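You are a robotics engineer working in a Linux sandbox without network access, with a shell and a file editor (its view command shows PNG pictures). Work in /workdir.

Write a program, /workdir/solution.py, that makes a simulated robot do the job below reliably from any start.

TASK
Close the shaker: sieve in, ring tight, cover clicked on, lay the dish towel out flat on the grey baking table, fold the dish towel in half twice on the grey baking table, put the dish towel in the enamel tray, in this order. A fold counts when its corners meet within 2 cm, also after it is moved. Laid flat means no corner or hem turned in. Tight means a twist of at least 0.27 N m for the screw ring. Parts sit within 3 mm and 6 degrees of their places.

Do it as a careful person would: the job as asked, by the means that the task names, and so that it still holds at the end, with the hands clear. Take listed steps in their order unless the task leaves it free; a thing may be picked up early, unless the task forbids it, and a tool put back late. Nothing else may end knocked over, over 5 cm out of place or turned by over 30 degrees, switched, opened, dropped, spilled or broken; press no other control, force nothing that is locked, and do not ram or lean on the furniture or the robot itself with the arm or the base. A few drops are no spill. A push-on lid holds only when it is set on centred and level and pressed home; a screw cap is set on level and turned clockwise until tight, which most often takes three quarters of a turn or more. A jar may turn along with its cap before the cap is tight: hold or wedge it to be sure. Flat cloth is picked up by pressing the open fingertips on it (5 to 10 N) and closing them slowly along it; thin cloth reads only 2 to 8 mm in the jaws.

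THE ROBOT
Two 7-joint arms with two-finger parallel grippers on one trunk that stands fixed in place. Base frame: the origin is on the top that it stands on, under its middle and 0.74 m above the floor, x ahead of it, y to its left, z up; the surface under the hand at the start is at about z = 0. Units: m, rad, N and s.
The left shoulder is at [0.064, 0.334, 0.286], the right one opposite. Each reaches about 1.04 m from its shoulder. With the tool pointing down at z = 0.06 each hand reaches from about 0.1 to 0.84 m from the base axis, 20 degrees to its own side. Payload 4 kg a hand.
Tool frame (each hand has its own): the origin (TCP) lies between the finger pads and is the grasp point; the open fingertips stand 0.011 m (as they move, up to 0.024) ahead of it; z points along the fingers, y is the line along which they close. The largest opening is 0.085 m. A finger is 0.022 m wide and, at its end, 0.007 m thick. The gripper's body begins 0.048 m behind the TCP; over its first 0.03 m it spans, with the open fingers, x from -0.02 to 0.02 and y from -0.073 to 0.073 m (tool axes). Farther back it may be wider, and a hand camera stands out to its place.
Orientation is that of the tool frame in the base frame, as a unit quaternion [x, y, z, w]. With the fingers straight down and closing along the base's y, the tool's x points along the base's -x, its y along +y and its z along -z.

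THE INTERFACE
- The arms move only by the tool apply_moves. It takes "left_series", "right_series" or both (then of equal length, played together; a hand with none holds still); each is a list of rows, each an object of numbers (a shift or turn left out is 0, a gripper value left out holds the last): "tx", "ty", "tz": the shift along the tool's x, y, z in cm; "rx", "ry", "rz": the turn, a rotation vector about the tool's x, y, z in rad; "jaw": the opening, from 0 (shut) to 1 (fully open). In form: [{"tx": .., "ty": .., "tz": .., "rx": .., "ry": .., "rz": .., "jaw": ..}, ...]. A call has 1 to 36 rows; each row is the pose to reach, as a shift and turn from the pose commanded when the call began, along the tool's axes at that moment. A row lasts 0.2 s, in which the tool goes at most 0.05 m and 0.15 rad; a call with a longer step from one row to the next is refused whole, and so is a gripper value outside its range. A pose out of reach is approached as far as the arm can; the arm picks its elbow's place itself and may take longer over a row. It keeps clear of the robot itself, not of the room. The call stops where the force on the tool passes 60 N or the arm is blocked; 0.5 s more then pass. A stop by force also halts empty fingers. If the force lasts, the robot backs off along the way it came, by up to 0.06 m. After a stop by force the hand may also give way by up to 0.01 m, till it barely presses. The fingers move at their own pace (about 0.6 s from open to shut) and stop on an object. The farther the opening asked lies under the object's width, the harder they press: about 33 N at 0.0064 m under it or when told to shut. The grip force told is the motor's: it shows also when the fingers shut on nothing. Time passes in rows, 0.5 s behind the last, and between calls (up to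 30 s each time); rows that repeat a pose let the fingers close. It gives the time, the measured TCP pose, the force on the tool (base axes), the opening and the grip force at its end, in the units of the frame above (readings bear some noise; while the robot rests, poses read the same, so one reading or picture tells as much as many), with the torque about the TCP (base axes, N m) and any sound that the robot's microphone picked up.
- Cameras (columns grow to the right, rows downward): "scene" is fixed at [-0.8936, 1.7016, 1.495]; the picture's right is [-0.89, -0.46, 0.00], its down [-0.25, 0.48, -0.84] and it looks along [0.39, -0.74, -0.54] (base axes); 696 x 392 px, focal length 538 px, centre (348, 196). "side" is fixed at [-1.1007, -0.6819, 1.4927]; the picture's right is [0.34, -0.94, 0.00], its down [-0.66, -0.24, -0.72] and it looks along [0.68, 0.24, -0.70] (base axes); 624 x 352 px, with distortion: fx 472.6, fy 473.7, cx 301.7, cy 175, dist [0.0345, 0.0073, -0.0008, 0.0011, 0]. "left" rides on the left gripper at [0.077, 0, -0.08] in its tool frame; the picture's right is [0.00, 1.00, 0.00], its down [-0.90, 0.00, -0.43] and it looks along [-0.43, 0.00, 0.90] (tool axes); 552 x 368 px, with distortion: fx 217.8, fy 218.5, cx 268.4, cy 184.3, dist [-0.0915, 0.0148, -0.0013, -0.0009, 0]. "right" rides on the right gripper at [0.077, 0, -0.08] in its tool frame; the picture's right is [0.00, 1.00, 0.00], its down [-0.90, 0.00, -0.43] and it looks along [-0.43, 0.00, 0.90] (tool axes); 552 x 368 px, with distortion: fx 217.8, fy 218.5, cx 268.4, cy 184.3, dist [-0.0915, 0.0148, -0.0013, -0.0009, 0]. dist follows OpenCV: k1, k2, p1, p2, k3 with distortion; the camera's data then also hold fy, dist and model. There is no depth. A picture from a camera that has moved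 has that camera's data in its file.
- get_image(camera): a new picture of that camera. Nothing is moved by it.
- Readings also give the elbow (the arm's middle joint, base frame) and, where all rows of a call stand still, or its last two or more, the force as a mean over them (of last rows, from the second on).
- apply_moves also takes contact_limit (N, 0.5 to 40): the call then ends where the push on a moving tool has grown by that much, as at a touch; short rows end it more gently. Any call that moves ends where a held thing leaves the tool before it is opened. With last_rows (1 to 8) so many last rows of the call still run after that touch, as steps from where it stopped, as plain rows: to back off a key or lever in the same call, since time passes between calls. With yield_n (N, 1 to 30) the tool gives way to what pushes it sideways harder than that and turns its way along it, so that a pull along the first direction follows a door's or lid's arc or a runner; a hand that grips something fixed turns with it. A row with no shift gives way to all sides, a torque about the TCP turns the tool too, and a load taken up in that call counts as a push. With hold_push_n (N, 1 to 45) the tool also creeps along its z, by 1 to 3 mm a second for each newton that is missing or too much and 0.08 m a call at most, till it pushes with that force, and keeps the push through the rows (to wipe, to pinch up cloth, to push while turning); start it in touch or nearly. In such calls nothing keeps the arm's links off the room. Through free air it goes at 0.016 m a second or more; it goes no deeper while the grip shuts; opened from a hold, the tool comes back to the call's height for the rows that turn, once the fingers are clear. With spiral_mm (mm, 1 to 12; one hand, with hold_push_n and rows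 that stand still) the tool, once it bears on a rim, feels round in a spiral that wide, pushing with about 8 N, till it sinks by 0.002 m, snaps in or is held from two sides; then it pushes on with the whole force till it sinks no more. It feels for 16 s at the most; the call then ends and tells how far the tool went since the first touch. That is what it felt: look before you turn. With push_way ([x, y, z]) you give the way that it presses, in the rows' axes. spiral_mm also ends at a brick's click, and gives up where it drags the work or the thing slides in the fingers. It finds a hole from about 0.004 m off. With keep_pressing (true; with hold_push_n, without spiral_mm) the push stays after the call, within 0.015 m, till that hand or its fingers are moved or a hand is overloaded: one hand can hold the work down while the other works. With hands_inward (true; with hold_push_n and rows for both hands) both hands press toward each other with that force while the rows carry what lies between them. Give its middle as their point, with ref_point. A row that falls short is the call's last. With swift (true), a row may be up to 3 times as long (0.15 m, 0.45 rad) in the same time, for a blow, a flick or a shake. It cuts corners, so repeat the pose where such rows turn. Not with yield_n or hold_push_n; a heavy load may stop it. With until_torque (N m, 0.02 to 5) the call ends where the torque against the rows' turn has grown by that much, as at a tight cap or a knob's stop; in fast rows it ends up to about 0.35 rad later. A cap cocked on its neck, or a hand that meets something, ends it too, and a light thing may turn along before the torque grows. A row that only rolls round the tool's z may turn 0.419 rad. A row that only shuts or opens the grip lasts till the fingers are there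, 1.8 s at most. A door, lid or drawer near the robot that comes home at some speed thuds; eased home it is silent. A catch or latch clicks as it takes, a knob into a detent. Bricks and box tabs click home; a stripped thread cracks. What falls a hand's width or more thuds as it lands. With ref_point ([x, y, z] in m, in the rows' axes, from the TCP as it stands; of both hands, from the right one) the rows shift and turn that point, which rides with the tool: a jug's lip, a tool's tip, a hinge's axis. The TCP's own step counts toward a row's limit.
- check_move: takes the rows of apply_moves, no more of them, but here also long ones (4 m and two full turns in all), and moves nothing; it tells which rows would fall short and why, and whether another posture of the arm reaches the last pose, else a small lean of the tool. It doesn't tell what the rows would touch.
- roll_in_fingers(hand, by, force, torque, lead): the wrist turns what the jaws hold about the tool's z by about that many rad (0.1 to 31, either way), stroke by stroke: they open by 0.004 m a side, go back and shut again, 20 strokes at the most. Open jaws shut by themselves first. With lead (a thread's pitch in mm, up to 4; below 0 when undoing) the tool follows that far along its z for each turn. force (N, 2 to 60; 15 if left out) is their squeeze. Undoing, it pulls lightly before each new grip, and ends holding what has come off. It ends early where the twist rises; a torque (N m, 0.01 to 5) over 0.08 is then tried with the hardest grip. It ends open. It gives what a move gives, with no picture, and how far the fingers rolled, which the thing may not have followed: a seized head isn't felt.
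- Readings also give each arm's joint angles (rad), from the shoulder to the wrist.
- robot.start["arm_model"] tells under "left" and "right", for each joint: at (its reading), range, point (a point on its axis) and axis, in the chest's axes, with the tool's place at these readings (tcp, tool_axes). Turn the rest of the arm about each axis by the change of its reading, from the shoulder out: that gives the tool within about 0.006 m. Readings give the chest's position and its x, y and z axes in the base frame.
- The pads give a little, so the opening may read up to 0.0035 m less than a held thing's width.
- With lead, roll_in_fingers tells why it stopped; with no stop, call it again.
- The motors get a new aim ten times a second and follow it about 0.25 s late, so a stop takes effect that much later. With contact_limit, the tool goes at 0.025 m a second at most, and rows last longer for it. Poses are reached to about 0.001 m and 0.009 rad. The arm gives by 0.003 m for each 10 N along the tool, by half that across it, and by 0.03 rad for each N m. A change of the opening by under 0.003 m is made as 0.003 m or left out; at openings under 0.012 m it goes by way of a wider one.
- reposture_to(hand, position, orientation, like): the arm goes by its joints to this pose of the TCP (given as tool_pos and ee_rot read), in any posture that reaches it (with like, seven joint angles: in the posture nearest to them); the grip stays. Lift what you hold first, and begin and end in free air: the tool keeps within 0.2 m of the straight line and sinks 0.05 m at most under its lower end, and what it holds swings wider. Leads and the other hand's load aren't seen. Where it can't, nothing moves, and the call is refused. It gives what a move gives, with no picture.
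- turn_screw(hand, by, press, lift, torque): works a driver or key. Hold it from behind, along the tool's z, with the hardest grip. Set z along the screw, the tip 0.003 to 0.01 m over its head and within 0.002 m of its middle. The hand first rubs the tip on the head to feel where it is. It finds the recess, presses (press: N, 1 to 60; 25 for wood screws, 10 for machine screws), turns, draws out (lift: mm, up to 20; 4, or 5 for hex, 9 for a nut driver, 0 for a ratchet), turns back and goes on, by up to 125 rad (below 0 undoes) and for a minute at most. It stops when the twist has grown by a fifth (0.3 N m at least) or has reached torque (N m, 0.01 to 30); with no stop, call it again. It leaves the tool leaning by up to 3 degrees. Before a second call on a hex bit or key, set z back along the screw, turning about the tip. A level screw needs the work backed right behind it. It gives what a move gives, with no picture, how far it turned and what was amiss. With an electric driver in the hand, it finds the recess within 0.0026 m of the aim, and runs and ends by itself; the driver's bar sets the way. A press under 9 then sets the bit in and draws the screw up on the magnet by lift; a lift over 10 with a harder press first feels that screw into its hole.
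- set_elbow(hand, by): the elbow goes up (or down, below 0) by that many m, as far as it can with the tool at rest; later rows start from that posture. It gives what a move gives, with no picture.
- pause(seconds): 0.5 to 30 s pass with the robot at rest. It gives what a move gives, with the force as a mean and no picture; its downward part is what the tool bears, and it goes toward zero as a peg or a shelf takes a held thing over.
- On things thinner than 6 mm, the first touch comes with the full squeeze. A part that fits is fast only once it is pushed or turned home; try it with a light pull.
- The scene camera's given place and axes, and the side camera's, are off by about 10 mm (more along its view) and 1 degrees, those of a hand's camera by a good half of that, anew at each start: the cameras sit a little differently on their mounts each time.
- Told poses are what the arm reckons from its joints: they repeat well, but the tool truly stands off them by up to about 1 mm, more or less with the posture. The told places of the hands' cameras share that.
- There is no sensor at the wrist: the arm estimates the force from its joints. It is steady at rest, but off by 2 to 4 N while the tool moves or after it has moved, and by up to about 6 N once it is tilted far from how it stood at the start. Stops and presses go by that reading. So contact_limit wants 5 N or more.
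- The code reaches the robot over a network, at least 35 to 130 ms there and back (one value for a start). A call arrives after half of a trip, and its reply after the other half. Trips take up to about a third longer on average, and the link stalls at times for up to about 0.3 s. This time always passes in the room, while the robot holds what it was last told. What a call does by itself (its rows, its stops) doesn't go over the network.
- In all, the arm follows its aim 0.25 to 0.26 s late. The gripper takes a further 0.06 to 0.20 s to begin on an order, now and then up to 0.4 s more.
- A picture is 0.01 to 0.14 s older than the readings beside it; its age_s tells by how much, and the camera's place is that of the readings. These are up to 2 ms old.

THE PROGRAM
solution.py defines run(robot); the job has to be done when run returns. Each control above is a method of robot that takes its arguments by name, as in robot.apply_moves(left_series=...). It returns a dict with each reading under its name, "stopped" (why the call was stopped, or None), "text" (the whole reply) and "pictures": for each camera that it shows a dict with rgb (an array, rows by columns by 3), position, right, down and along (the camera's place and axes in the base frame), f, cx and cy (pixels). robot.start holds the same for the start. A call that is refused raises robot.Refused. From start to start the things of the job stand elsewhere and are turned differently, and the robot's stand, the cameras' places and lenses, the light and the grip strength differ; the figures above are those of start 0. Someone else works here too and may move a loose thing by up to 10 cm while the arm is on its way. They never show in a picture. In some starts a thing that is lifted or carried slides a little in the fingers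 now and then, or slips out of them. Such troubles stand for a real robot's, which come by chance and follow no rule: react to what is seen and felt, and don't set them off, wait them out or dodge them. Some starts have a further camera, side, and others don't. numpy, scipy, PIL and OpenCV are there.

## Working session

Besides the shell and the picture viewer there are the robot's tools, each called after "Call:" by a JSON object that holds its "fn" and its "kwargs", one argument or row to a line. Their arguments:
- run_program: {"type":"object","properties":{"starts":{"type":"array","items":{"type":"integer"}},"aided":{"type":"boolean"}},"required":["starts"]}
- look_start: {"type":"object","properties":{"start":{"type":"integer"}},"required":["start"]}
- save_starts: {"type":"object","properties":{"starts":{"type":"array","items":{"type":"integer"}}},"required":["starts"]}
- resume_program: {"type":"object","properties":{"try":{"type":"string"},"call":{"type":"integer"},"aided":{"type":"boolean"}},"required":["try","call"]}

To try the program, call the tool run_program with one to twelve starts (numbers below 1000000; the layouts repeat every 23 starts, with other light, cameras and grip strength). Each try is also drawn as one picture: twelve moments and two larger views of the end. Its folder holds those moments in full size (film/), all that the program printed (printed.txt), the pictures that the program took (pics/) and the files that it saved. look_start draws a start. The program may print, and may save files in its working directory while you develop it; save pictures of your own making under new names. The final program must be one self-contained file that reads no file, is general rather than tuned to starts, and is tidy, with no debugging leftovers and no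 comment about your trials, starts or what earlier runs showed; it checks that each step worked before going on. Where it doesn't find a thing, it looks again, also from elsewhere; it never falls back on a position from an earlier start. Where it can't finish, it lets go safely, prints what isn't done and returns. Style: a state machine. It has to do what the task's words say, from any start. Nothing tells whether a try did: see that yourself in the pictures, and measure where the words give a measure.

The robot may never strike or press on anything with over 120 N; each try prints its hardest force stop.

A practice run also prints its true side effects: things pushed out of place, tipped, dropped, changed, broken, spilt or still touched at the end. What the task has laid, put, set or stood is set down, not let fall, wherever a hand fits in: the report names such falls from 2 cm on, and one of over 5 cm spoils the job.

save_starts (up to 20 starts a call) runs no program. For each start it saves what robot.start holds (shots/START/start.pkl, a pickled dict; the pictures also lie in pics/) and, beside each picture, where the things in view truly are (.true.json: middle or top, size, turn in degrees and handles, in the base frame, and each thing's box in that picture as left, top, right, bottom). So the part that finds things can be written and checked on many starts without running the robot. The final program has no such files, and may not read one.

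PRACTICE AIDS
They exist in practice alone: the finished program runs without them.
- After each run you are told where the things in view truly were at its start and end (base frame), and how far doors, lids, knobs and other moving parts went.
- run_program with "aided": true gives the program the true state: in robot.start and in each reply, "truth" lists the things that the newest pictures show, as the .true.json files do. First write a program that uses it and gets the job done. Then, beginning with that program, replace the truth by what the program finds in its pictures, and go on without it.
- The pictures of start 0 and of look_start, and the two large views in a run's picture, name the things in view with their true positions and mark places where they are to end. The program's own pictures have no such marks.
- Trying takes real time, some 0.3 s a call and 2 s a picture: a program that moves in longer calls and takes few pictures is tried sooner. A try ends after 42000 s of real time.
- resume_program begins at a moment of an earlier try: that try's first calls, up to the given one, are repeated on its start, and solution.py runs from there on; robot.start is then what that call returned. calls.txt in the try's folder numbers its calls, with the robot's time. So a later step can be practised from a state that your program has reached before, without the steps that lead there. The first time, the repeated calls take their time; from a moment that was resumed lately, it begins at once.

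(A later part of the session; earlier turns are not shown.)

View /tmp/m.png

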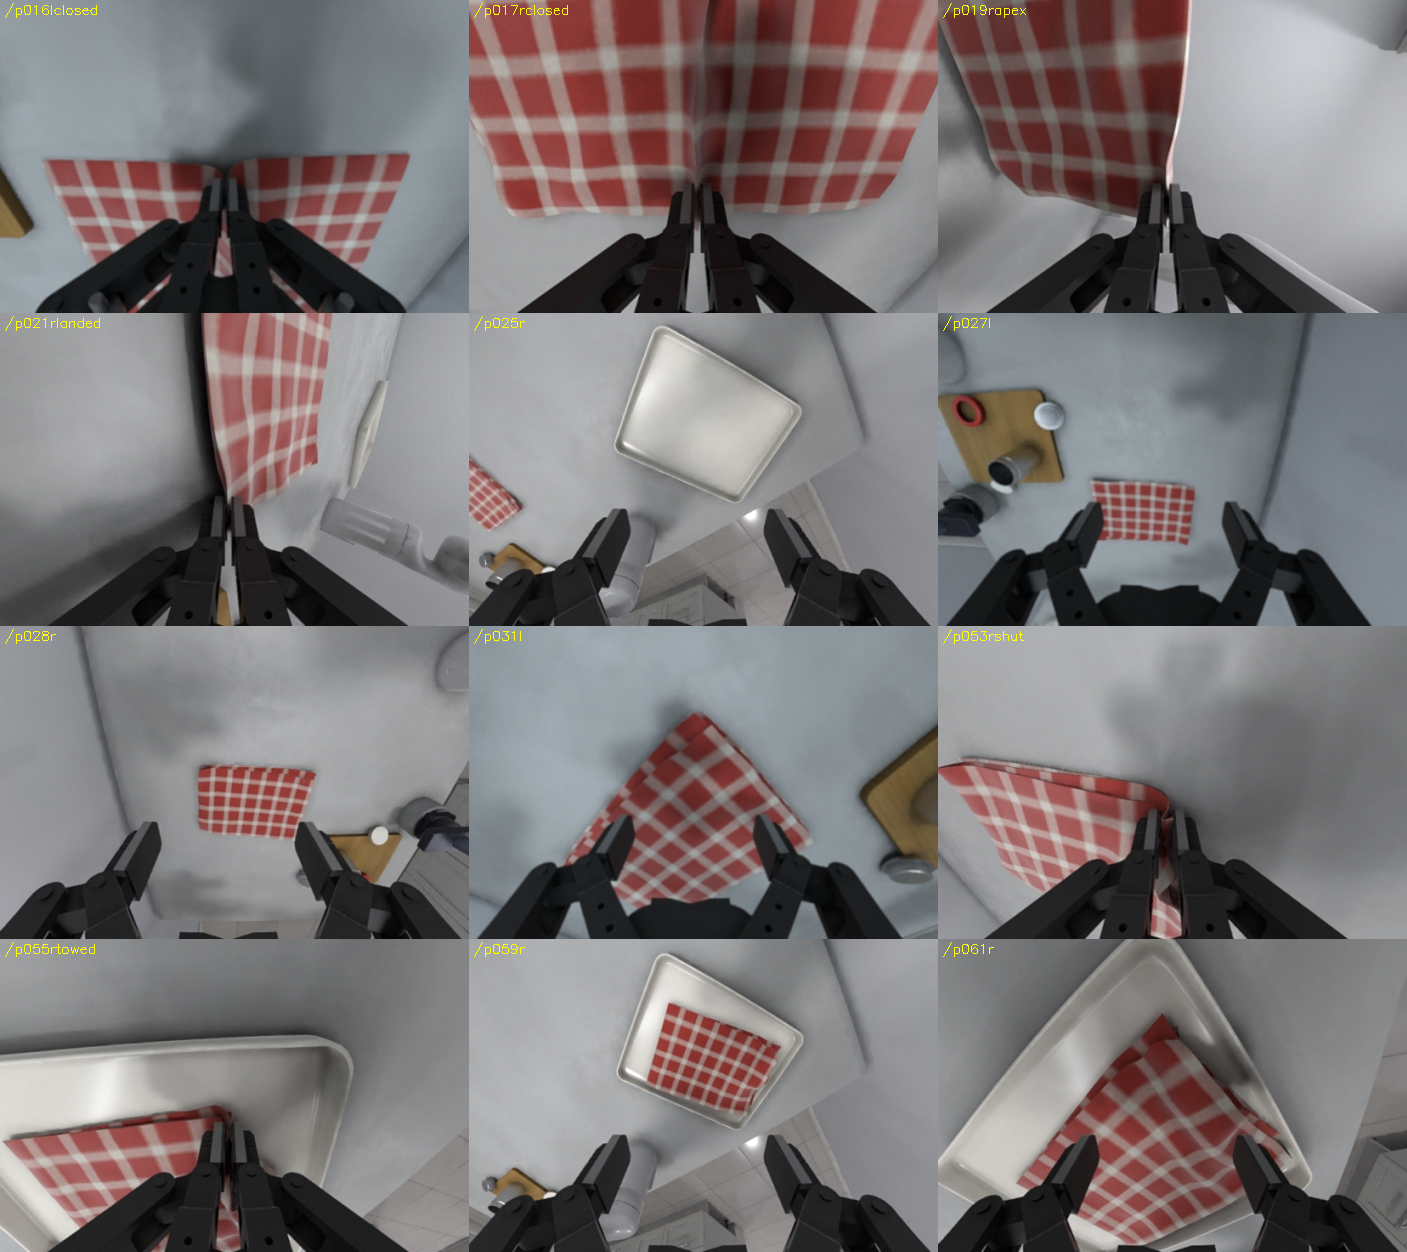

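```bash
cd /workdir; cp -r src /tmp/src_122; wc -l src/*.py; cat src/f_towel.py
```

```text
   279 src/a_base.py
   160 src/b_view.py
   189 src/c_parts.py
   443 src/d_shaker.py
   270 src/e_sight.py
   571 src/f_towel.py
   207 src/z_main.py
  2119 total


# ---------------------------------------------------------------- handling the towel

THINNEST = 0.0013               # jaws that read less have only nipped the hem
FOUR_LAYERS = 0.0026            # the least that they read with the towel doubled twice
BLUNTEST = 0.0095               # a corner that lacks more of a right angle is turned in


def touching(point, axes, width, clearance, out):
    """Where the TCP stands when the pads are just over a point near an edge of the cloth; `out` leads off the cloth.

    A pitched hand touches with one corner of each pad, which has to be on the cloth as well as the pad's middle.
    """
    raised = axes[:, 0] * np.clip(0.11 * axes[2, 0], -0.011, 0.011)
    share = np.clip(0.5 - 0.7 * unit(raised) @ out, 0, 1)
    return point + Z * clearance - axes[:, 2] * tip_ahead(width) + raised * (share, share, 1)


def holding(point, axes, width=None):
    """The pose in which the shut fingertips are at a point."""
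    return to(point - axes[:, 2] * tip_ahead(0), axes, width)


def leaning(way, angle):
    """The turn that leans a hand's wrist toward a level direction."""
    return turned(np.cross(Z, way) * angle)


def trailing(depth, run):
    """Steps (along, up) that lay hanging cloth down such that its hem is drawn along from the first touch."""
    lying = np.array([length for length in (1e-4, 0.012, 0.03, 0.06, 0.1, 0.15, 0.2) if length < 0.7 * depth])
    pull, hanging = 0.4 * lying, depth - lying
    drawn = (run - depth) * 0.8 * np.minimum(0.3 + lying / 0.02, 1)
    return [*zip(drawn + lying + pull * np.arcsinh(hanging / pull), np.hypot(hanging, pull) - pull), (run, 0.013)]


def outward(corners):
    """The ways in which the corners of a polygon point."""
    sides = unit(np.roll(corners, -1, axis=0) - corners)
    return unit(np.roll(sides, 1, axis=0) - sides)


def inward_ways(corners, index):
    """The ways from a rectangle's corner along its short side and along its long one."""
    sides = corners[[index - 1, (index + 1) % 4]] - corners[index]
    return unit(sides[np.argsort(norm(sides))])


def off_wall(position):
    """The nearest place in which a hand can turn freely."""
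    return np.minimum(position, (0.6, 1, 1))


def off_shoulder(hand, point):
    """The turn that leans a hand far enough from its shoulder to reach down to a point close by it."""
    away = (point - SHOULDER[hand]) * [1, 1, 0]
    return leaning(unit(away), np.clip((0.29 - norm(away)) / 0.3, 0, 0.5))


def yaw_of(axes):
    return heading(axes[:, 1]) - PI / 2


def wrist_roll(hand, position, yaw):
    """About how far the last joint of a hand that points down is from the middle of its range."""
    return wrapped(yaw - PI - heading(position - SHOULDER[hand]))


def pinch_axes(hand, point, way, turn=0.0):
    """A hand's axes for a pinch that closes along `way` as nearly as reach allows and can then make that turn."""
    offset, pitch = np.mgrid[-1.5:1.51:0.05, -0.6:0.61:0.025].reshape(2, -1)
    easy = heading(point - SHOULDER[hand]) + PI + 0.4 * SIDE[hand] - turn / 2
    yaw = easy + wrapped(heading(way) + PI / 2 + offset - easy, PI)
    wrist = norm((point - SHOULDER[hand])[:2] + 0.31 * (np.sin(pitch) * [np.cos(yaw), np.sin(yaw)]).T)
    centres, radii = hand_spheres(-Z * tip_ahead(0), np.eye(3), 0.04)
    wallward = -np.c_[np.cos(yaw) * np.cos(pitch), np.sin(yaw), np.cos(yaw) * np.sin(pitch)]
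    body = point[0] + (wallward @ centres.T + radii - 0.07 * centres[:, 2])[:, -10:].max(axis=1)
    trouble = np.abs(wrist - np.clip(wrist, 0.275, 0.7)) + np.maximum(body + 0.016 - WALL_X, 0)
    best = np.argmin(offset ** 2 + pitch ** 2 + 100 * trouble)
    return down(yaw[best], pitch[best])


def corner_keys(spots):
    """Given a point and the way out at a corner for each hand: key poses by the fingertips' inset and height."""
    axes = {h: pinch_axes(h, *spots[h]) for h in spots}

    def key(inset, height, lean=0.0, width=None):
        tilted = {h: leaning(out, lean) @ axes[h] for h, (_, out) in spots.items()}
        return {h: to(touching(point - out * inset, tilted[h], 0, height, out), tilted[h], width)
                for h, (point, out) in spots.items()}

    return key


class Towel:
    """What all work on the towel shares: looking at it, pinching it up and letting it go."""

    MIDDLE = vec(0.48, 0, 0)    # of the free part of the table in front of both arms
    SURVEY = {h: to((0.49, 0.18 * SIDE[h], 0.28), inward(h, 0), OPEN) for h in HANDS}
    ASIDE = {h: to((0.47, 0.45 * SIDE[h], 0.25), inward(h, 0.6), OPEN) for h in HANDS}

    def __init__(self, arms, eyes, board, red_things):
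        self.arms, self.eyes, self.board = arms, eyes, board
        self.red_things = red_things    # outlines of what must not be taken for the towel

    def take_posture(self):
        self.arms.go({h: to(at_height(self.arms.place(h), 0.28), width=OPEN) for h in HANDS})
        for hand in sorted(HANDS, key=lambda h: SIDE[h] * self.arms.place(h)[1]):   # the one more in the way goes first
            self.arms.reposture(hand, *self.SURVEY[hand][:2])

    def approach(self, key):
        """Move empty hands through free air; each wrist turns away from the wall, and the way that it can go."""
        arms, keys = self.arms, [{}, {}, {}]
        for hand, (goal, axes, width) in key.items():
            start, now = arms.place(hand), arms.axes(hand)
            turn = (wrist_roll(hand, goal, yaw_of(axes)) - wrist_roll(hand, start, yaw_of(now))
                    + heading(goal - SHOULDER[hand]) - heading(start - SHOULDER[hand]))
            if start[0] > 0.6:
                keys[0][hand] = to(off_wall(start))
            if abs(turn) > 2.8:
                keys[1][hand] = to(off_wall(at_height((start + goal) / 2, max(start[2], goal[2]))),
                                   down(yaw_of(now) + turn / 2), width)
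            keys[2][hand] = to(off_wall(goal), axes, width)
        for part in keys + [key] * any(goal[0] > 0.6 for goal, _, _ in key.values()):
            if part:
                arms.leave(part)

    def outline(self, *hands, centre=MIDDLE, reach=(0.25, 0.38), height=0.002):
        outline = Outline(Plan([self.eyes.look(h) for h in hands], centre, reach, self.red_things, height))
        draw(self.arms, outline)  # DEV
        return outline

    def survey(self, height=0.002):
        """Look down on the working area with both cameras; a flipped wrist or a drifted elbow is set right."""
        with contextlib.suppress(Failed):
            self.approach(self.SURVEY)
        for hand, (position, axes, _) in self.SURVEY.items():
            joints = self.arms.reading[hand + '_joint angles']
            if joints[5] < 0 or abs(joints[2]) > 1.1 or norm(self.arms.place(hand) - position) > 0.01:
                self.arms.reposture(hand, position, axes)
        return self.outline(*HANDS, height=height)

    def find(self):
        """Points of the towel, wherever it lies."""
        stations = [('right', (0.36, -0.22, 0.24), down(1.1 * PI)), *[(h, *self.SURVEY[h][:2]) for h in HANDS],
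                    ('right', (0.42, -0.6, 0.28), down(0.8 * PI, 0.1)), ('left', (0.38, 0.3, 0.28), down(PI))]
        for hand, position, axes in stations:
            points = red_patch(self.eyes.look_from(hand, vec(*position), axes), self.red_things)
            if points is not None:
                return points
        raise Failed('the towel was not found')

    def clear(self, tip):
        """Whether the fingers have room round a tip."""
        return self.board.beyond(tip.place)[0] > 0.04 and tip.place[0] < WALL_X - 0.03

    def tip(self, hand):
        """Where a shut hand's fingertips are."""
        return self.arms.place(hand) + self.arms.axes(hand)[:, 2] * tip_ahead(0)

    def holds(self, hand):
        return 0.0006 < self.arms.width(hand) < 0.02

    def check_hold(self, *hands):
        for hand in hands:
            if not self.holds(hand):
                raise Failed(f'the {hand} hand does not hold the towel')

    def pinch(self, spots, width, push=7, clearance=0.004, step=0.0, until=0.0):
        """Pinch the cloth up from the table; spots gives a point, the hand's axes and the way out for each hand.

        Where the outer finger stands beside the cloth, the hand tilts so that it is lower by `step`.
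        The jaws close from `width` `until` that opening.
        """
        arms, widths = self.arms, [width] * 3 + list(np.arange(width - 0.01, max(until + 0.004, 0.012), -0.01)) + [until]

        def tilted(hand, opening):
            _, axes, out = spots[hand]
            return leaning(out, math.asin(step / (max(opening, 0.016) + 0.004))) @ axes

        def pose(hand, opening):
            shift = (tilted(hand, width) - tilted(hand, opening))[:, 2] * 0.02
            return goals[hand] + shift, tilted(hand, opening), opening

        goals = {h: touching(spots[h][0], tilted(h, width), width, clearance, spots[h][2]) for h in spots}
        self.approach({h: to(goals[h] + Z * 0.06, tilted(h, width), width) for h in spots})
        arms.leave({h: to(goals[h]) for h in spots})
        rows = {h + '_series': arms.series(h, [pose(h, w) for w in widths]) for h in spots}
        arms.call('apply_moves', **rows, hold_push_n=push)
        snap(self.eyes, 'shut', list(spots))  # DEV

    def release(self, *hands, width=0.04):
        """Open these hands where they are and lift them off the cloth."""
        self.arms.leave({**{h: to(width=width) for h in hands}, 'rows': 2})
        self.arms.leave({h: to(self.arms.place(h) + Z * 0.06) for h in hands})

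    def check_layers(self, thinnest, thickest):
        """Let go again unless the jaws' openings show the right number of layers; thinnest is given for each hand."""
        for hand, least in thinnest.items():
            width = self.arms.width(hand)
            if not least < width < thickest:
                self.release(*thinnest, width=0.05)
                raise Failed(f'the {hand} fingers did not get the right layers ({1000 * width:.1f} mm)')

    def let_go(self):
        """Lay down in the working area what the hands still hold, and open them."""
        arms, held = self.arms, [h for h in HANDS if self.holds(h)]
        arms.leave({h: to(at_height(arms.place(h), max(arms.place(h)[2], 0.09)), None, 0 if h in held else 0.04) for h in HANDS})
        if len(held) == 1:
            self.approach({OTHER[held[0]]: self.ASIDE[OTHER[held[0]]]})
            arms.travel(held[0], vec(0.47, 0.28 * SIDE[held[0]], 0.12), inward(held[0], 0))
        if held:
            shift = X * (0.47 - np.mean([arms.place(h)[0] for h in held]))
            arms.leave({h: to(at_height(arms.place(h) + shift, 0.09)) for h in held})
            arms.leave({h: to(at_height(arms.place(h), 0.04)) for h in held})
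            self.release(*held)


class Spreading(Towel):
    """Untangles the towel and lays it out flat, with its long sides across in front of the robot."""

    NEAR, FAR = 0.28, 0.7       # between which the towel is laid
    last_held = ()              # where the fingers let it go; the same grip again would keep the same pleats

    def pinch_tips(self, tips, turns, inset=0.012, width=0.046):
        """Pinch up tips of the towel, such that the hands can make these turns afterwards."""
        points = {h: tip.place - tip.out * inset for h, tip in tips.items()}
        self.pinch({h: (points[h], pinch_axes(h, points[h], tip.out, turns[h]), tip.out) for h, tip in tips.items()},
                   width, step=0.0012)
        self.arms.leave({h: to(self.arms.place(h) + Z * 0.025) for h in tips})

    def take(self, hand, tip):
        """Grip the towel at a tip, or farther in if the hand stays empty."""
        for inset, width in ((0.011, 0.042), (0.022, 0.07)):
            self.pinch_tips({hand: tip}, {hand: 0}, inset, width)
            if THINNEST < self.arms.width(hand) < 0.012:
                return
            self.release(hand)
        raise Failed('the towel could not be pinched up')

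    def take_first(self):
        """Grip the towel by the tip that sticks out farthest; tells with which hand."""
        points = self.find()
        centre = np.median(points, axis=0)
        hand = 'left' if centre[1] > 0.05 else 'right'
        end = points[np.argmax(norm(points - centre) - 2 * np.maximum(0.2 - points[:, 0], 0))]
        axes = pinch_axes(hand, end, np.cross(Z, end - SHOULDER[hand]))
        self.approach({hand: holding(at_height(end, 0.13), axes, OPEN), OTHER[hand]: self.ASIDE[OTHER[hand]]})
        outline = self.outline(hand, centre=end, reach=(0.2, 0.2))
        tips = [tip for tip in outline.tips() if norm(tip.place - end) < 0.07 and self.clear(tip)]
        if not tips:
            raise Failed('the towel shows no tip')
        tip = max(tips, key=lambda tip: norm(tip.place - centre) - 0.1 * tip.angle)
        say('first', hand, end, tip.place, tip.out, tip.angle)  # DEV
        self.take(hand, tip)
        return hand

    def drag(self, hand):
        """Let the towel hang from one hand and draw it out across the table; gives its outline."""
        arms, other = self.arms, OTHER[hand]

        def pose(y, z, pitch):
            return {hand: to((0.47, SIDE[hand] * y, z), inward(hand, pitch), 0)}

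        self.approach({other: self.ASIDE[other]})
        arms.go({hand: to(off_wall(at_height(arms.place(hand), 0.15)), width=0)})
        self.approach(pose(0.1, 0.27, 0.2))
        arms.go(pose(0.05, 0.48, 1.1), pose(-0.2, 0.61, 1.42), pose(-0.28, 0.61, 1.42), soft=3)
        snap(self.eyes, 'hang', [other])  # DEV
        arms.go(pose(-0.17, 0.55, 1.35), pose(0.1, 0.29, 1.0), {**pose(0.34, 0.06, 0.6), other: self.SURVEY[other]},
                pose(0.4, 0.04, 0.6), soft=3)
        self.check_hold(hand)
        return self.outline(other)

    def untangle(self, tips=()):
        """Hand over hand until two opposite corners are held, then lay the towel out by them."""
        arms, tip = self.arms, min(tips, key=lambda tip: tip.angle, default=None)
        if tip is None:
            hand = self.take_first()
        else:
            hand = 'left' if tip.place[1] > 0 else 'right'
            self.approach({OTHER[hand]: self.ASIDE[OTHER[hand]]})
            self.take(hand, tip)
        for least in (0.55, 0.44, 0.44, 0):
            tips, other = self.drag(hand).tips(), OTHER[hand]
            if not tips:
                raise Failed("the towel's tail is not in view")
            tail = max(tips, key=lambda tip: norm(tip.place - arms.place(hand)))
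            length = norm((tail.place - arms.place(hand))[:2])
            say('tail', tail.place, tail.angle, 'length', length)  # DEV
            self.take(other, tail)
            if length > least:
                return self.lay_out({h: inward(h, 0) for h in HANDS}, 1, 0.28, 0.28)
            self.release(hand)
< truncated lines 305-340 >
....07, 0.02, None))

    def in_place(self, corners):
        """Whether the towel lies such that both hands can work on it."""
        return (unit(corners[1] - corners[0])[1] > 0.97 and abs(corners[:, 1].mean()) < 0.06
                and self.NEAR < corners[:, 0].min() and corners[:, 0].max() < self.FAR - 0.007)

    def square_up(self, corners):
        """Take the skew out of the weave: press on the ends of the shorter diagonal and draw them apart."""
        arms, (left, right) = self.arms, corners[[1, 3] if skew(corners) > 0 else [2, 0]]
        key = corner_keys({'left': (left, unit(left - right)), 'right': (right, unit(right - left))})
        pulls = np.clip(np.arange(-3, 8) / 5, 0, 1) * (0.0032 + 0.36 * abs(skew(corners)))
        self.approach(key(0.05, 0.05, width=0))
        arms.leave(key(0.05, 0.003))
        arms.call('apply_moves', hold_push_n=14, **{h + '_series': arms.series(h, [key(0.05 - pull, 0.003)[h] for pull in pulls]) for h in HANDS})
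        arms.leave({h: to(arms.place(h) + Z * 0.05) for h in HANDS})

    def size_up(self, spots):
        """Look at corners from over the towel and from straight above: a tip that stands up shifts between the views."""
        key, sights = corner_keys(spots), {h: [] for h in spots}
        for move, inset in ((self.approach, 0.125), (self.arms.leave, 0.008)):
            move(key(inset, 0.04, width=0.06))
            for hand, (corner, out) in spots.items():
                view = self.eyes.look(hand)
                reach, blunt = nose(*cloth_near(view, corner, out, self.red_things))
                sights[hand].append((reach, blunt, (corner + out * reach - view.place) @ out / view.place[2]))
        found = {}
        for hand, (corner, out) in spots.items():
            (reach, own_reach), (_, blunt), slants = np.transpose(sights[hand])
            height = (reach - own_reach) / (slants[0] - slants[1])
            found[hand] = Corner(corner + out * own_reach, height, blunt, max(blunt, -own_reach - 0.004))
            say('CORNER', hand, mm(corner[:2]), 'reach', mm([reach, own_reach]), 'lack', round(blunt * 1000, 1), 'height', mm(height), 'true', nearest_corner(self.arms, corner, out))  # DEV
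        return found

    def bend_back(self, corners, outs):
        """Grip standing tips clear of the table and bend them the other way by peeling them back.

        A tip that is gripped double would be creased anew, and is let go instead.
        """
        arms, slight = self.arms, {h: corner.blunt < BLUNTEST for h, corner in corners.items()}
        spots = {h: (c.tip - outs[h] * np.clip(c.height, 0.004, 0.005 if slight[h] else 0.02), outs[h]) for h, c in corners.items()}
        key = corner_keys(spots)
        arms.leave(key(0, 0.003, width=0.055))
        arms.leave({**key(0, 0.003, width=0), 'rows': 3})
        held = [h for h in spots if self.holds(h) and arms.width(h) < (0.00155 if slight[h] else 0.00175)]
        say('BEND', {h: arms.width(h) for h in spots})  # DEV
        if held:
            key = corner_keys({h: spots[h] for h in held})
            with contextlib.suppress(Parted):
                arms.go(key(0.005, 0.02), key(0.04, 0.04, 0.15), key(0.075, 0.02, 0.3), key(0.08, 0.005, 0.3), {'rows': 2},
                        key(0.05, 0.035), key(0.004, 0.014), step=0.02)
        self.release(*spots, width=0.035)

    def wipe(self, hand, spot, missing):
        """Wipe a corner outward, which opens it if it lies turned over on top, and press it down."""
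        key, start = corner_keys({hand: spot}), 0.045 + 2 * min(missing, 0.06)
        say('WIPE', hand)  # DEV
        self.approach(key(start, 0.05, width=0))
        for step in (key(start, 0.0045), {**key(0.008, 0.004), 'rows': 6}, {**key(0.008, -0.001), 'rows': 2}, key(0.008, 0.05)):
            self.arms.leave(step)

    def smooth(self, spots, missing, tallest, most):
        """Work on two corners, one for each hand, while they stand too tall or lack more than `most`, and get better."""
        seen, flaw, wiped = {}, dict.fromkeys(spots, 1.0), set()
        to_wipe = {h: missing[h] for h in spots if missing[h] > 0.025}
        while spots:
            for hand, lack in to_wipe.items():
                self.wipe(hand, spots[hand], lack)
                wiped.add(hand)
            seen.update(self.size_up(spots))
            flawed = {h: seen[h] for h in spots if seen[h].lack > most or seen[h].height > tallest[h]}
            before, flaw = flaw, {h: c.lack + c.height for h, c in flawed.items()}
            to_bend = {h: c for h, c in flawed.items()
                       if c.lack < 0.03 and (c.blunt > most or c.height > 0.005) and flaw[h] < before[h] - 0.003}
            to_wipe = {h: c.lack for h, c in flawed.items()
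                       if h not in {*to_bend, *wiped} and c.lack > most and (c.blunt < most or c.height > 0.004)}
            if to_bend:
                self.bend_back(to_bend, {h: spots[h][1] for h in to_bend})
            spots = {h: spots[h] for h in {**to_bend, **to_wipe}}
        return seen


class Folding(Towel):
    """Folds the towel by lifting it along a middle line and laying it down again, and draws it into the tray."""

    OVER_TRAY = [to(position, down(yaw * PI), OPEN)
                 for position, yaw in (((0.2, -0.63, 0.31), 0.8), ((0.36, -0.6, 0.33), 1), ((0.2, -0.74, 0.3), 0.6))]
    pale = None                 # whether the hems that end up on top show a pale stripe

    def grip_line(self, ends, insets, axes, width, clearance, until):
        """Pinch the towel up across a line, near both its ends; from the opening `until` on, the jaws shut in the air."""
        arms, outs = self.arms, {h: unit(ends[h] - ends[OTHER[h]]) for h in HANDS}
        spots = {h: (ends[h] - outs[h] * inset, axes[h], outs[h]) for h, inset in zip(HANDS, insets)}
        say('LINE', mm(ends['left']), mm(ends['right']))  # DEV
        self.pinch(spots, width, 10, clearance, until=until)
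        clear_of_cloth = {h: to(arms.place(h) + Z * 0.0065) for h in HANDS}
        with contextlib.suppress(Parted):
            arms.go(clear_of_cloth)     # this mostly takes the push off
        arms.leave(clear_of_cloth, {**{h: to(clear_of_cloth[h][0] + Z * 0.003, width=0) for h in HANDS}, 'rows': 4})
        snap(self.eyes, 'closed')  # DEV
        again = {h: spots[h] for h in HANDS if arms.width(h) < THINNEST}
        if again:
            say('AGAIN', list(again))  # DEV
            self.release(*again)
            self.pinch(again, 0.04, 10, clearance)
        self.check_layers(dict.fromkeys(HANDS, THINNEST), 0.009)

    def centred(self, ends, axes, width):
        """The ends of the upper layer's middle line, from close by.

        At the crease it lies halfway between the edges. At the hems, where the lower layer may stick out, a stripe shows it.
        """
        along = unit(ends['left'] - ends['right'])
        across = np.cross(Z, along)
        self.approach({h: to(ends[h] - along * SIDE[h] * 0.017 + Z * 0.09, axes, width) for h in HANDS})
        (middle, stripe), (other_middle, other_stripe) = (
            Plan([self.eyes.look(h)], ends[h], (0.22, 0.1), self.red_things, 0.004).section(ends[h], across, -along * SIDE[h]) for h in HANDS)
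        say('CENTRED', mm(list(ends.values())), np.round(vec(middle, stripe, other_middle, other_stripe) * 1000, 1))  # DEV
        return {'left': ends['left'] + across * middle, 'right': ends['right'] + across * (other_stripe + middle - stripe)}

    def fold(self, axes, depth, drag, end, turn, way, leans, lowest):
        """Lift the gripped line, turn it, and lay the towel down along `way`, dragging it, till the line is at `end`.

        The hands lean ahead by the first of `leans` as the hems touch down, and by the second in the end.
        """
        arms, run = self.arms, depth + drag
        held = {h: self.tip(h) for h in HANDS}
        middle, start = sum(held.values()) / 2, end - way * run

        def both(place, z, lean, turn=turn):
            spin = turned(Z * turn)
            return {h: holding(at_height(place + spin @ (held[h] - middle), z), leaning(way, lean) @ spin @ axes[h], 0) for h in HANDS}

        shares = np.linspace(0, 1, 2 + int(abs(turn) / 0.4))
        arms.go(both(middle, depth * 0.8, 0, 0),
                *[both(middle + (start - middle) * u, depth + 0.028, leans[0] * u, turn * u) for u in shares], soft=3)
        self.check_hold(*HANDS)
        snap(self.eyes, 'apex', ['right'])  # DEV
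        steps = trailing(depth, run - 0.015) + [(run, lowest)]
        arms.go(*[both(start + way * along, up, np.interp(along / (run - 0.015), (0.3, 1), leans)) for along, up in steps], soft=3)
        self.check_hold(*HANDS)
        snap(self.eyes, 'landed', ['right'])  # DEV
        arms.leave({**{h: holding(at_height(self.tip(h), 0.018), arms.axes(h), 0.025) for h in HANDS}, 'rows': 2})
        arms.leave({h: holding(self.tip(h) + way * 0.035 + Z * 0.057, leaning(way, -0.3) @ arms.axes(h)) for h in HANDS})

    def first_fold(self, outline, corners):
        """The short hems come together; the crease ends up on the left.

        The halves hang askew, one way or the other by which side is up; jaws that close aslant make up for it.
        """
        ends = {'left': outline.middle(*corners[:2]), 'right': outline.middle(*corners[2:])}
        back, far = unit(ends['right'] - ends['left']), ends['left'][0]
        off_the_wall = {'left': np.interp(far, (0.675, 0.7), (0.425, 0.6)), 'right': np.interp(far, (0.675, 0.7), (0.275, 0.55))}
        self.pale = outline.pale_hems(corners)
        aslant = turned(Z * (0.2 if self.pale[0] == self.pale[1] else -0.2))
        say('PALE', self.pale)  # DEV
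        axes = {h: leaning(back, off_the_wall[h]) @ down(heading(back)) for h in HANDS}
        self.grip_line(ends, (0.017, 0.017), {h: aslant @ axes[h] for h in HANDS}, 0.046, 0.003, 0)
        self.fold(axes, LONG / 2 - 0.012, 0.1, vec(0.46, 0.13, 0), -heading(-back), Y, (0.12, 0.6), 0.013)

    def second_fold(self, outline, corners):
        """The long hems come together; the four corners end up on the right, toward the robot."""
        ends = dict(zip(HANDS, sorted((outline.middle(*corners[:2]), outline.middle(*corners[2:])), key=lambda end: -end[1])))
        yaw, way = heading(ends['right'] - ends['left']), unit(vec(0.1, 1, 0))
        ends = self.centred(ends, down(yaw), 0.052)
        axes = dict.fromkeys(HANDS, down(yaw))
        self.grip_line(ends, (0.017, 0.025), axes, 0.052, 0.006, 0.013)
        self.fold(axes, SHORT / 2 - 0.02, 0.13, vec(0.44, 0.04, 0), wrapped(heading(way) + PI / 2 - yaw), way, (1.3, 0.8), 0.009)

    def corner_gap(self, hand, corners, index):
        """How far apart the towel's own corners lie at this corner of the twice folded towel, as seen from close above."""
        corner, out, ways = corners[index], outward(corners)[index], inward_ways(corners, index)
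        axes = off_shoulder(hand, corner - out * 0.077) @ down(heading(out) + PI)
        before = to(self.arms.place(hand), self.arms.axes(hand))
        self.approach({hand: to(corner + Z * 0.144 - axes @ (0.077, 0, -0.08), axes, OPEN)})
        view = self.eyes.look(hand)
        self.approach({hand: before})
        tips = np.array([top_corner(view, corner + (ways.sum(axis=0) + Z) * 0.008, ways, self.pale),
                         *outer_corners(view, corner + Z * 0.004, out, self.red_things)])[:, :2]
        say('STAGGER', hand, mm(norm(tips[:, None] - tips).max()), mm(tips), mm(corner), np.round(ways, 3).tolist())  # DEV
        return norm(tips[:, None] - tips).max()

    def feel_top(self, hand, point, axes, inside):
        """The height of the cloth under the shut fingertips; they come from inside, so that they turn no tip over."""
        arms = self.arms
        self.approach({hand: holding(point + inside * 0.025 + Z * 0.04, axes, 0)})
        arms.leave({hand: holding(point + inside * 0.008 + Z * 0.01, axes)}, {hand: holding(point + Z * 0.007, axes)})
        arms.call('apply_moves', **{hand + '_series': [{}] * 4}, hold_push_n=6)
        top = self.tip(hand)
        arms.leave({hand: to(arms.place(hand) + Z * 0.035)})
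        return top

    def find_tray(self):
        views = []
        for station in self.OVER_TRAY:
            self.approach({**self.SURVEY, 'right': station})
            views.append(self.eyes.look('right'))
            try:
                return Tray(views)
            except Failed:
                pass
        raise Failed('the tray was not found')

    @staticmethod
    def tow_path(tip, back, tray):
        """The way for the towing fingers, from a curve for the point 0.2 m behind them that the towel turns about."""
        trail = tray.axes @ turned(Z * np.interp(heading(tray.axes[:, 0]), (-0.2, 0), (0.86, 0.75)))[:, 0]
        first, last = at_height(tip + back * 0.225, 0), tray.centre - tray.axes @ (0.08, 0.06, 0) + trail * 0.2
        knots = np.array([first, (0.44, -0.33, 0), last + trail * 0.16, last])
        curve = CubicHermiteSpline((0, 1), knots[::3], 3 * np.diff(knots, axis=0)[::2])
        shares = np.linspace(0.12, 1, 10)
        return curve(shares) + 0.2 * unit(curve(shares, 1)), unit(curve(shares, 1))

    def put_away(self, corners, tray):
        """Grip the four corners, so that they cannot part, and tow the towel over the table into the tray."""
        arms, index = self.arms, np.argmin(corners @ (1, 1, 0))
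        out, (across, along) = outward(corners)[index], inward_ways(corners, index)
        axes = down(heading(across))
        self.pinch({'right': (corners[index] + along * 0.02 + across * 0.024, axes, -along)}, 0.056, 8, 0.008, step=0.0044)
        self.check_layers({'right': FOUR_LAYERS}, 0.018)
        keys = [holding(at_height(self.tip('right') + out * 0.015, 0.021), axes, 0)]
        points, ways = self.tow_path(self.tip('right') + out * 0.025, -out, tray)
        for point, way in zip(points, ways):
            height = min(np.interp(tray.beyond(point), (0.03, 0.16), (0.09, 0.022)), 0.04 + 0.7 * norm(point - points[-1]))
            spin = turned(Z * (heading(way) - heading(out)))
            keys.append(holding(at_height(point, height), off_shoulder('right', point) @ spin @ axes))
        arms.move('right', *keys, to(keys[-1][0] - Z * 0.024), soft=3)
        self.check_hold('right')
        snap(self.eyes, 'towed', ['right'])  # DEV
        self.release('right', width=0.03)

    def see_in_tray(self, tray):
        """The towel's outline in the tray, and whether all of it lies inside the rim."""
        self.approach({'right': self.OVER_TRAY[0]})
        view = self.eyes.look('right')
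        with contextlib.suppress(Failed):
            tray = Tray([view])
        over_rim, lying = (Outline(Plan([view], tray.centre, (0.26, 0.26), height=height)) for height in (Tray.RIM, 0.012))
        draw(self.arms, lying)  # DEV
        say('INSIDE', tray.beyond(over_rim.points).max())  # DEV
        return lying, tray.beyond(over_rim.points).max() < 0.012
```

```bash
cd /workdir; cat src/z_main.py; cat dev/t.py; cat dev/build.py
```

```text
# ---------------------------------------------------------------- the state machine

State = collections.namedtuple('State', 'action step visits on_failure')
TIME_LIMIT = 2200               # after so many seconds the towel is not laid out any more
TROUBLE = (Failed, ValueError, IndexError, cv2.error)   # the others come of a picture that lacks what was expected


class Job:
    """Each state does one thing and names the next. A failure leads, by way of free hands, to the state's fallback."""

    STEPS = ('sieve in', 'ring tight', 'cover clicked on', 'towel laid flat', 'first fold', 'second fold', 'towel in the tray')

    def __init__(self, robot):
        self.arms = Arms(robot)
        self.eyes = Eyes(self.arms)
        self.shaker = Shaker(self.arms, self.eyes)
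        self.spreading = self.folding = None
        self.outline = self.corners = self.hem = self.tray = None   # what was last seen
        self.flaws = None                                           # which corners could not be smoothed
        self.spreads = self.pulls = 0                               # since the towel was last folded
        self.visits = collections.Counter()
        self.states = {
            'look round': State(self.look_round, 0, 3, 'look round'),
            'sieve': State(self.sieve, 0, 7, 'sieve'),
            'ring': State(self.ring, 1, 7, 'ring'),
            'cover': State(self.cover, 2, 7, 'cover'),
            'turn to towel': State(self.turn_to_towel, 3, 3, 'turn to towel'),
            'untangle': State(self.untangle, 3, 20, 'inspect'),
            'inspect': State(self.inspect, 3, 120, 'untangle'),
            'spread': State(self.spread, 3, 32, 'inspect'),
            'inspect corners': State(self.inspect_corners, 3, 80, 'inspect'),
            'smooth': State(self.smooth, 3, 32, 'inspect'),
            'square up': State(self.square_up, 3, 32, 'inspect'),
            'first fold': State(self.first_fold, 4, 12, 'inspect'),
            'inspect half': State(self.inspect_half, 4, 24, 'inspect'),
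            'second fold': State(self.second_fold, 5, 16, 'inspect half'),
            'find tray': State(self.find_tray, 6, 16, 'find tray'),
            'inspect quarter': State(self.inspect_quarter, 5, 16, 'inspect'),
            'put away': State(self.put_away, 6, 10, 'find tray'),
            'inspect tray': State(self.inspect_tray, 6, 10, 'take out'),
            'take out': State(self.take_out, 3, 10, 'inspect'),
        }

    def run(self, name='look round'):
        while name != 'done':
            state = self.states[name]
            self.visits[name] += 1
            say('STATE', name, 'call', self.arms.calls, 't', self.arms.reading['time'])  # DEV
            if name in getattr(self, 'stop', ()) or self.arms.reading['time'] > getattr(self, 'until', 1e9) + 110 * (state.step > 3 and name != 'first fold'): return  # DEV
            too_late = state.step <= self.STEPS.index('towel laid flat') and self.arms.reading['time'] > TIME_LIMIT
            if too_late or self.visits[name] > state.visits:
                return print('Not done:', ', '.join(self.STEPS[state.step:]))
            try:
                name = state.action()
            except TROUBLE as trouble:
                print(f"{name}, at {self.arms.reading['time']:.0f} s: {trouble}")
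                say('FAILED', name, trouble)  # DEV
                self.free_hands()
                name = state.on_failure
        print('Done:', ', '.join(self.STEPS))

    def free_hands(self):
        for _ in range(3):
            try:
                return self.spreading.let_go() if self.spreading else self.shaker.recover()
            except Failed as trouble:
                print(f'letting go: {trouble}')
                say('FAILED letting go', trouble)  # DEV

    # -- the shaker

    def look_round(self):
        self.shaker.prepare()
        return 'sieve'

    def sieve(self):
        self.shaker.put_sieve_in()
        return 'ring'

    def ring(self):
        self.shaker.screw_ring_on()
        return 'cover'

    def cover(self):
        self.shaker.click_cover_on()
        ring = RING.solid(self.shaker.can + Z * RING.seat, Z)
        self.spreading, self.folding = (kind(self.arms, self.eyes, self.shaker.board, [ring]) for kind in (Spreading, Folding))
        return 'turn to towel'

    # -- laying the towel flat

    def turn_to_towel(self):
        self.spreading.take_posture()
        return 'untangle'

    def untangle(self):
        self.flaws = None
        self.spreading.untangle(filter(self.spreading.clear, self.outline.tips()) if self.outline else ())
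        return 'inspect'

    def inspect(self):
        self.outline = None
        self.outline = self.spreading.survey()
        self.corners = self.outline.rectangle(LONG, SHORT, 0.025, stretch=(0.06, 0.28))
        if self.corners is not None and self.spreading.in_place(self.corners):
            return 'inspect corners'
        self.hem = self.outline.long_hem(self.spreading.clear, self.spreading.last_held)
        return 'spread' if self.hem else 'untangle'

    def inspect_corners(self):
        """Corners are smoothed where they lie; spreading the towel anew turns up what is tucked under."""
        if self.flaws is None:
            return 'smooth'
        if not self.flaws.any():
            if abs(skew(self.corners)) > 0.003 + 0.001 * self.pulls:
                return 'square up'
            if self.outline.rectangle(LONG, SHORT, 0.017, stretch=(0.03, 0.16)) is not None:
                return 'first fold'
        missing = self.outline.bluntness(self.corners)
        tips = [Tip(corner - out * gap, out, PI / 2) for corner, out, gap in zip(self.corners, outward(self.corners), missing)]
        lacks = missing + self.flaws
        self.hem = tips[:2] if lacks[:2].sum() < lacks[2:].sum() else tips[2:]
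        return 'spread'

    def patience(self):
        """The longer the work takes, the more is let pass."""
        return 0.001 * max(0, self.spreads - 5)

    def spread(self):
        self.flaws, self.spreads = None, self.spreads + 1
        self.spreading.spread(self.hem, self.outline.centre)
        return 'inspect'

    def smooth(self):
        """The far right corner will end on top of the others, where nothing holds it down."""
        spots, most = list(zip(self.corners, outward(self.corners))), BLUNTEST + self.patience()
        missing, tallest = self.outline.bluntness(self.corners), (0.0065, 0.011, 0.011, 0.011)
        flaws = np.zeros(4, bool)
        for hem in ({'left': 1, 'right': 0}, {'left': 2, 'right': 3}):
            seen = self.spreading.smooth(*({h: values[i] for h, i in hem.items()} for values in (spots, missing, tallest)), most)
            for hand, index in hem.items():
                flaws[index] = seen[hand].lack > most or (index == 0 and seen[hand].height > most)
        self.flaws = flaws
        return 'inspect'

    def square_up(self):
        self.pulls += 1
        self.spreading.square_up(self.corners)
        return 'inspect'

    # -- folding it and putting it away

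    def first_fold(self):
        self.flaws, self.spreads, self.pulls = None, 0, 0
        self.folding.first_fold(self.outline, self.corners)
        return 'inspect half'

    def see_packet(self, long, short, height):
        for _ in range(2):
            self.outline = self.folding.survey(height)
            self.corners = self.outline.rectangle(long, short, 0.019)
            if self.corners is not None:
                return
        raise Failed('the corners do not meet')

    def inspect_half(self):
        self.see_packet(SHORT + 0.004, LONG / 2 - 0.01, 0.004)
        return 'second fold'

    def second_fold(self):
        self.folding.second_fold(self.outline, self.corners)
        return 'find tray'

    def find_tray(self):
        self.tray = self.folding.find_tray()
        return 'inspect quarter'

    def inspect_quarter(self):
        self.see_packet(LONG / 2, SHORT / 2, 0.008)
        gap = self.folding.corner_gap('left', self.corners, np.argmin(self.corners @ (1, 1, 0)))
        if gap > 0.018:
            raise Failed(f'the corners lie {1000 * gap:.0f} mm apart')
        return 'put away'

    def put_away(self):
        self.folding.put_away(self.corners, self.tray)
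        return 'inspect tray'

    def inspect_tray(self):
        self.outline, inside = self.folding.see_in_tray(self.tray)
        corners = self.outline.rectangle(LONG / 2, SHORT / 2, 0.028)
        if not inside or corners is None:
            raise Failed('the towel does not lie folded inside the tray')
        gap = self.folding.corner_gap('right', corners, np.argmin(corners @ self.tray.axes @ (1, 1, 0)))
        if gap > 0.018:
            raise Failed(f'the corners lie {1000 * gap:.0f} mm apart')
        return 'done'

    def take_out(self):
        self.spreading.untangle([Tip(self.outline.centre + Z * 0.005, X, 0)])
        return 'inspect'


def run(robot):
    Job(robot).run()
def run(robot):
    job=restore(robot,'113_start205'); job.folding.pale=np.array([False,True]); job.stop=('put away','inspect','untangle')
    job.states['inspect quarter']=job.states['inspect quarter']._replace(on_failure='put away')
    job.run('inspect half'); f=job.folding; arms=job.arms
    c=corners(arms); q=job.corners; i=np.argmin(q@(1,1,0)); wy,wx=inward_ways(q,i); wy=np.cross(Z,wx)
    o=wx*(c@wx).min()+wy*(c@wy).min(); axes=down(heading(-wx)); m=(c@wy).max()-(c@wy).min()
    f.approach({'left':f.ASIDE['left']})
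    for a,b in((20,-20),(20,m*1000-3),(20,m*1000+3)):
        top=f.feel_top('right',o+wx*(a-11)/1000+wy*(b-7)/1000,axes,unit(wx+wy)); c=peek(job.eyes,'right')
        say('PROBE',a,b,'at',mm([(top-o)@wx+.011,(top-o)@wy+.007]),'z %.1f'%(top[2]*1000),'corners',mm(np.c_[(c-o)@wx,(c-o)@wy,c[:,2]]))
    job.stop=('take out','inspect','untangle','find tray'); job.run('put away')
import sys,glob,re
"usage: build.py [final] [test.py]"
parts=[open(f).read() for f in sorted(glob.glob('/workdir/src/[a-z]_*.py'))]
src=''.join(parts)
args=sys.argv[1:]
if 'final' in args:
    src=''.join(l for l in src.splitlines(True) if not l.rstrip().endswith('# DEV'))
    src=re.sub(r'\n{4,}','\n\n\n',src).rstrip()+'\n'
else:
    src+='\n'+open('/workdir/dev/hooks.py').read()
    for a in args: src+='\n'+open(a).read()
open('/workdir/solution.py','w').write(src)
compile(src,'solution.py','exec')
```

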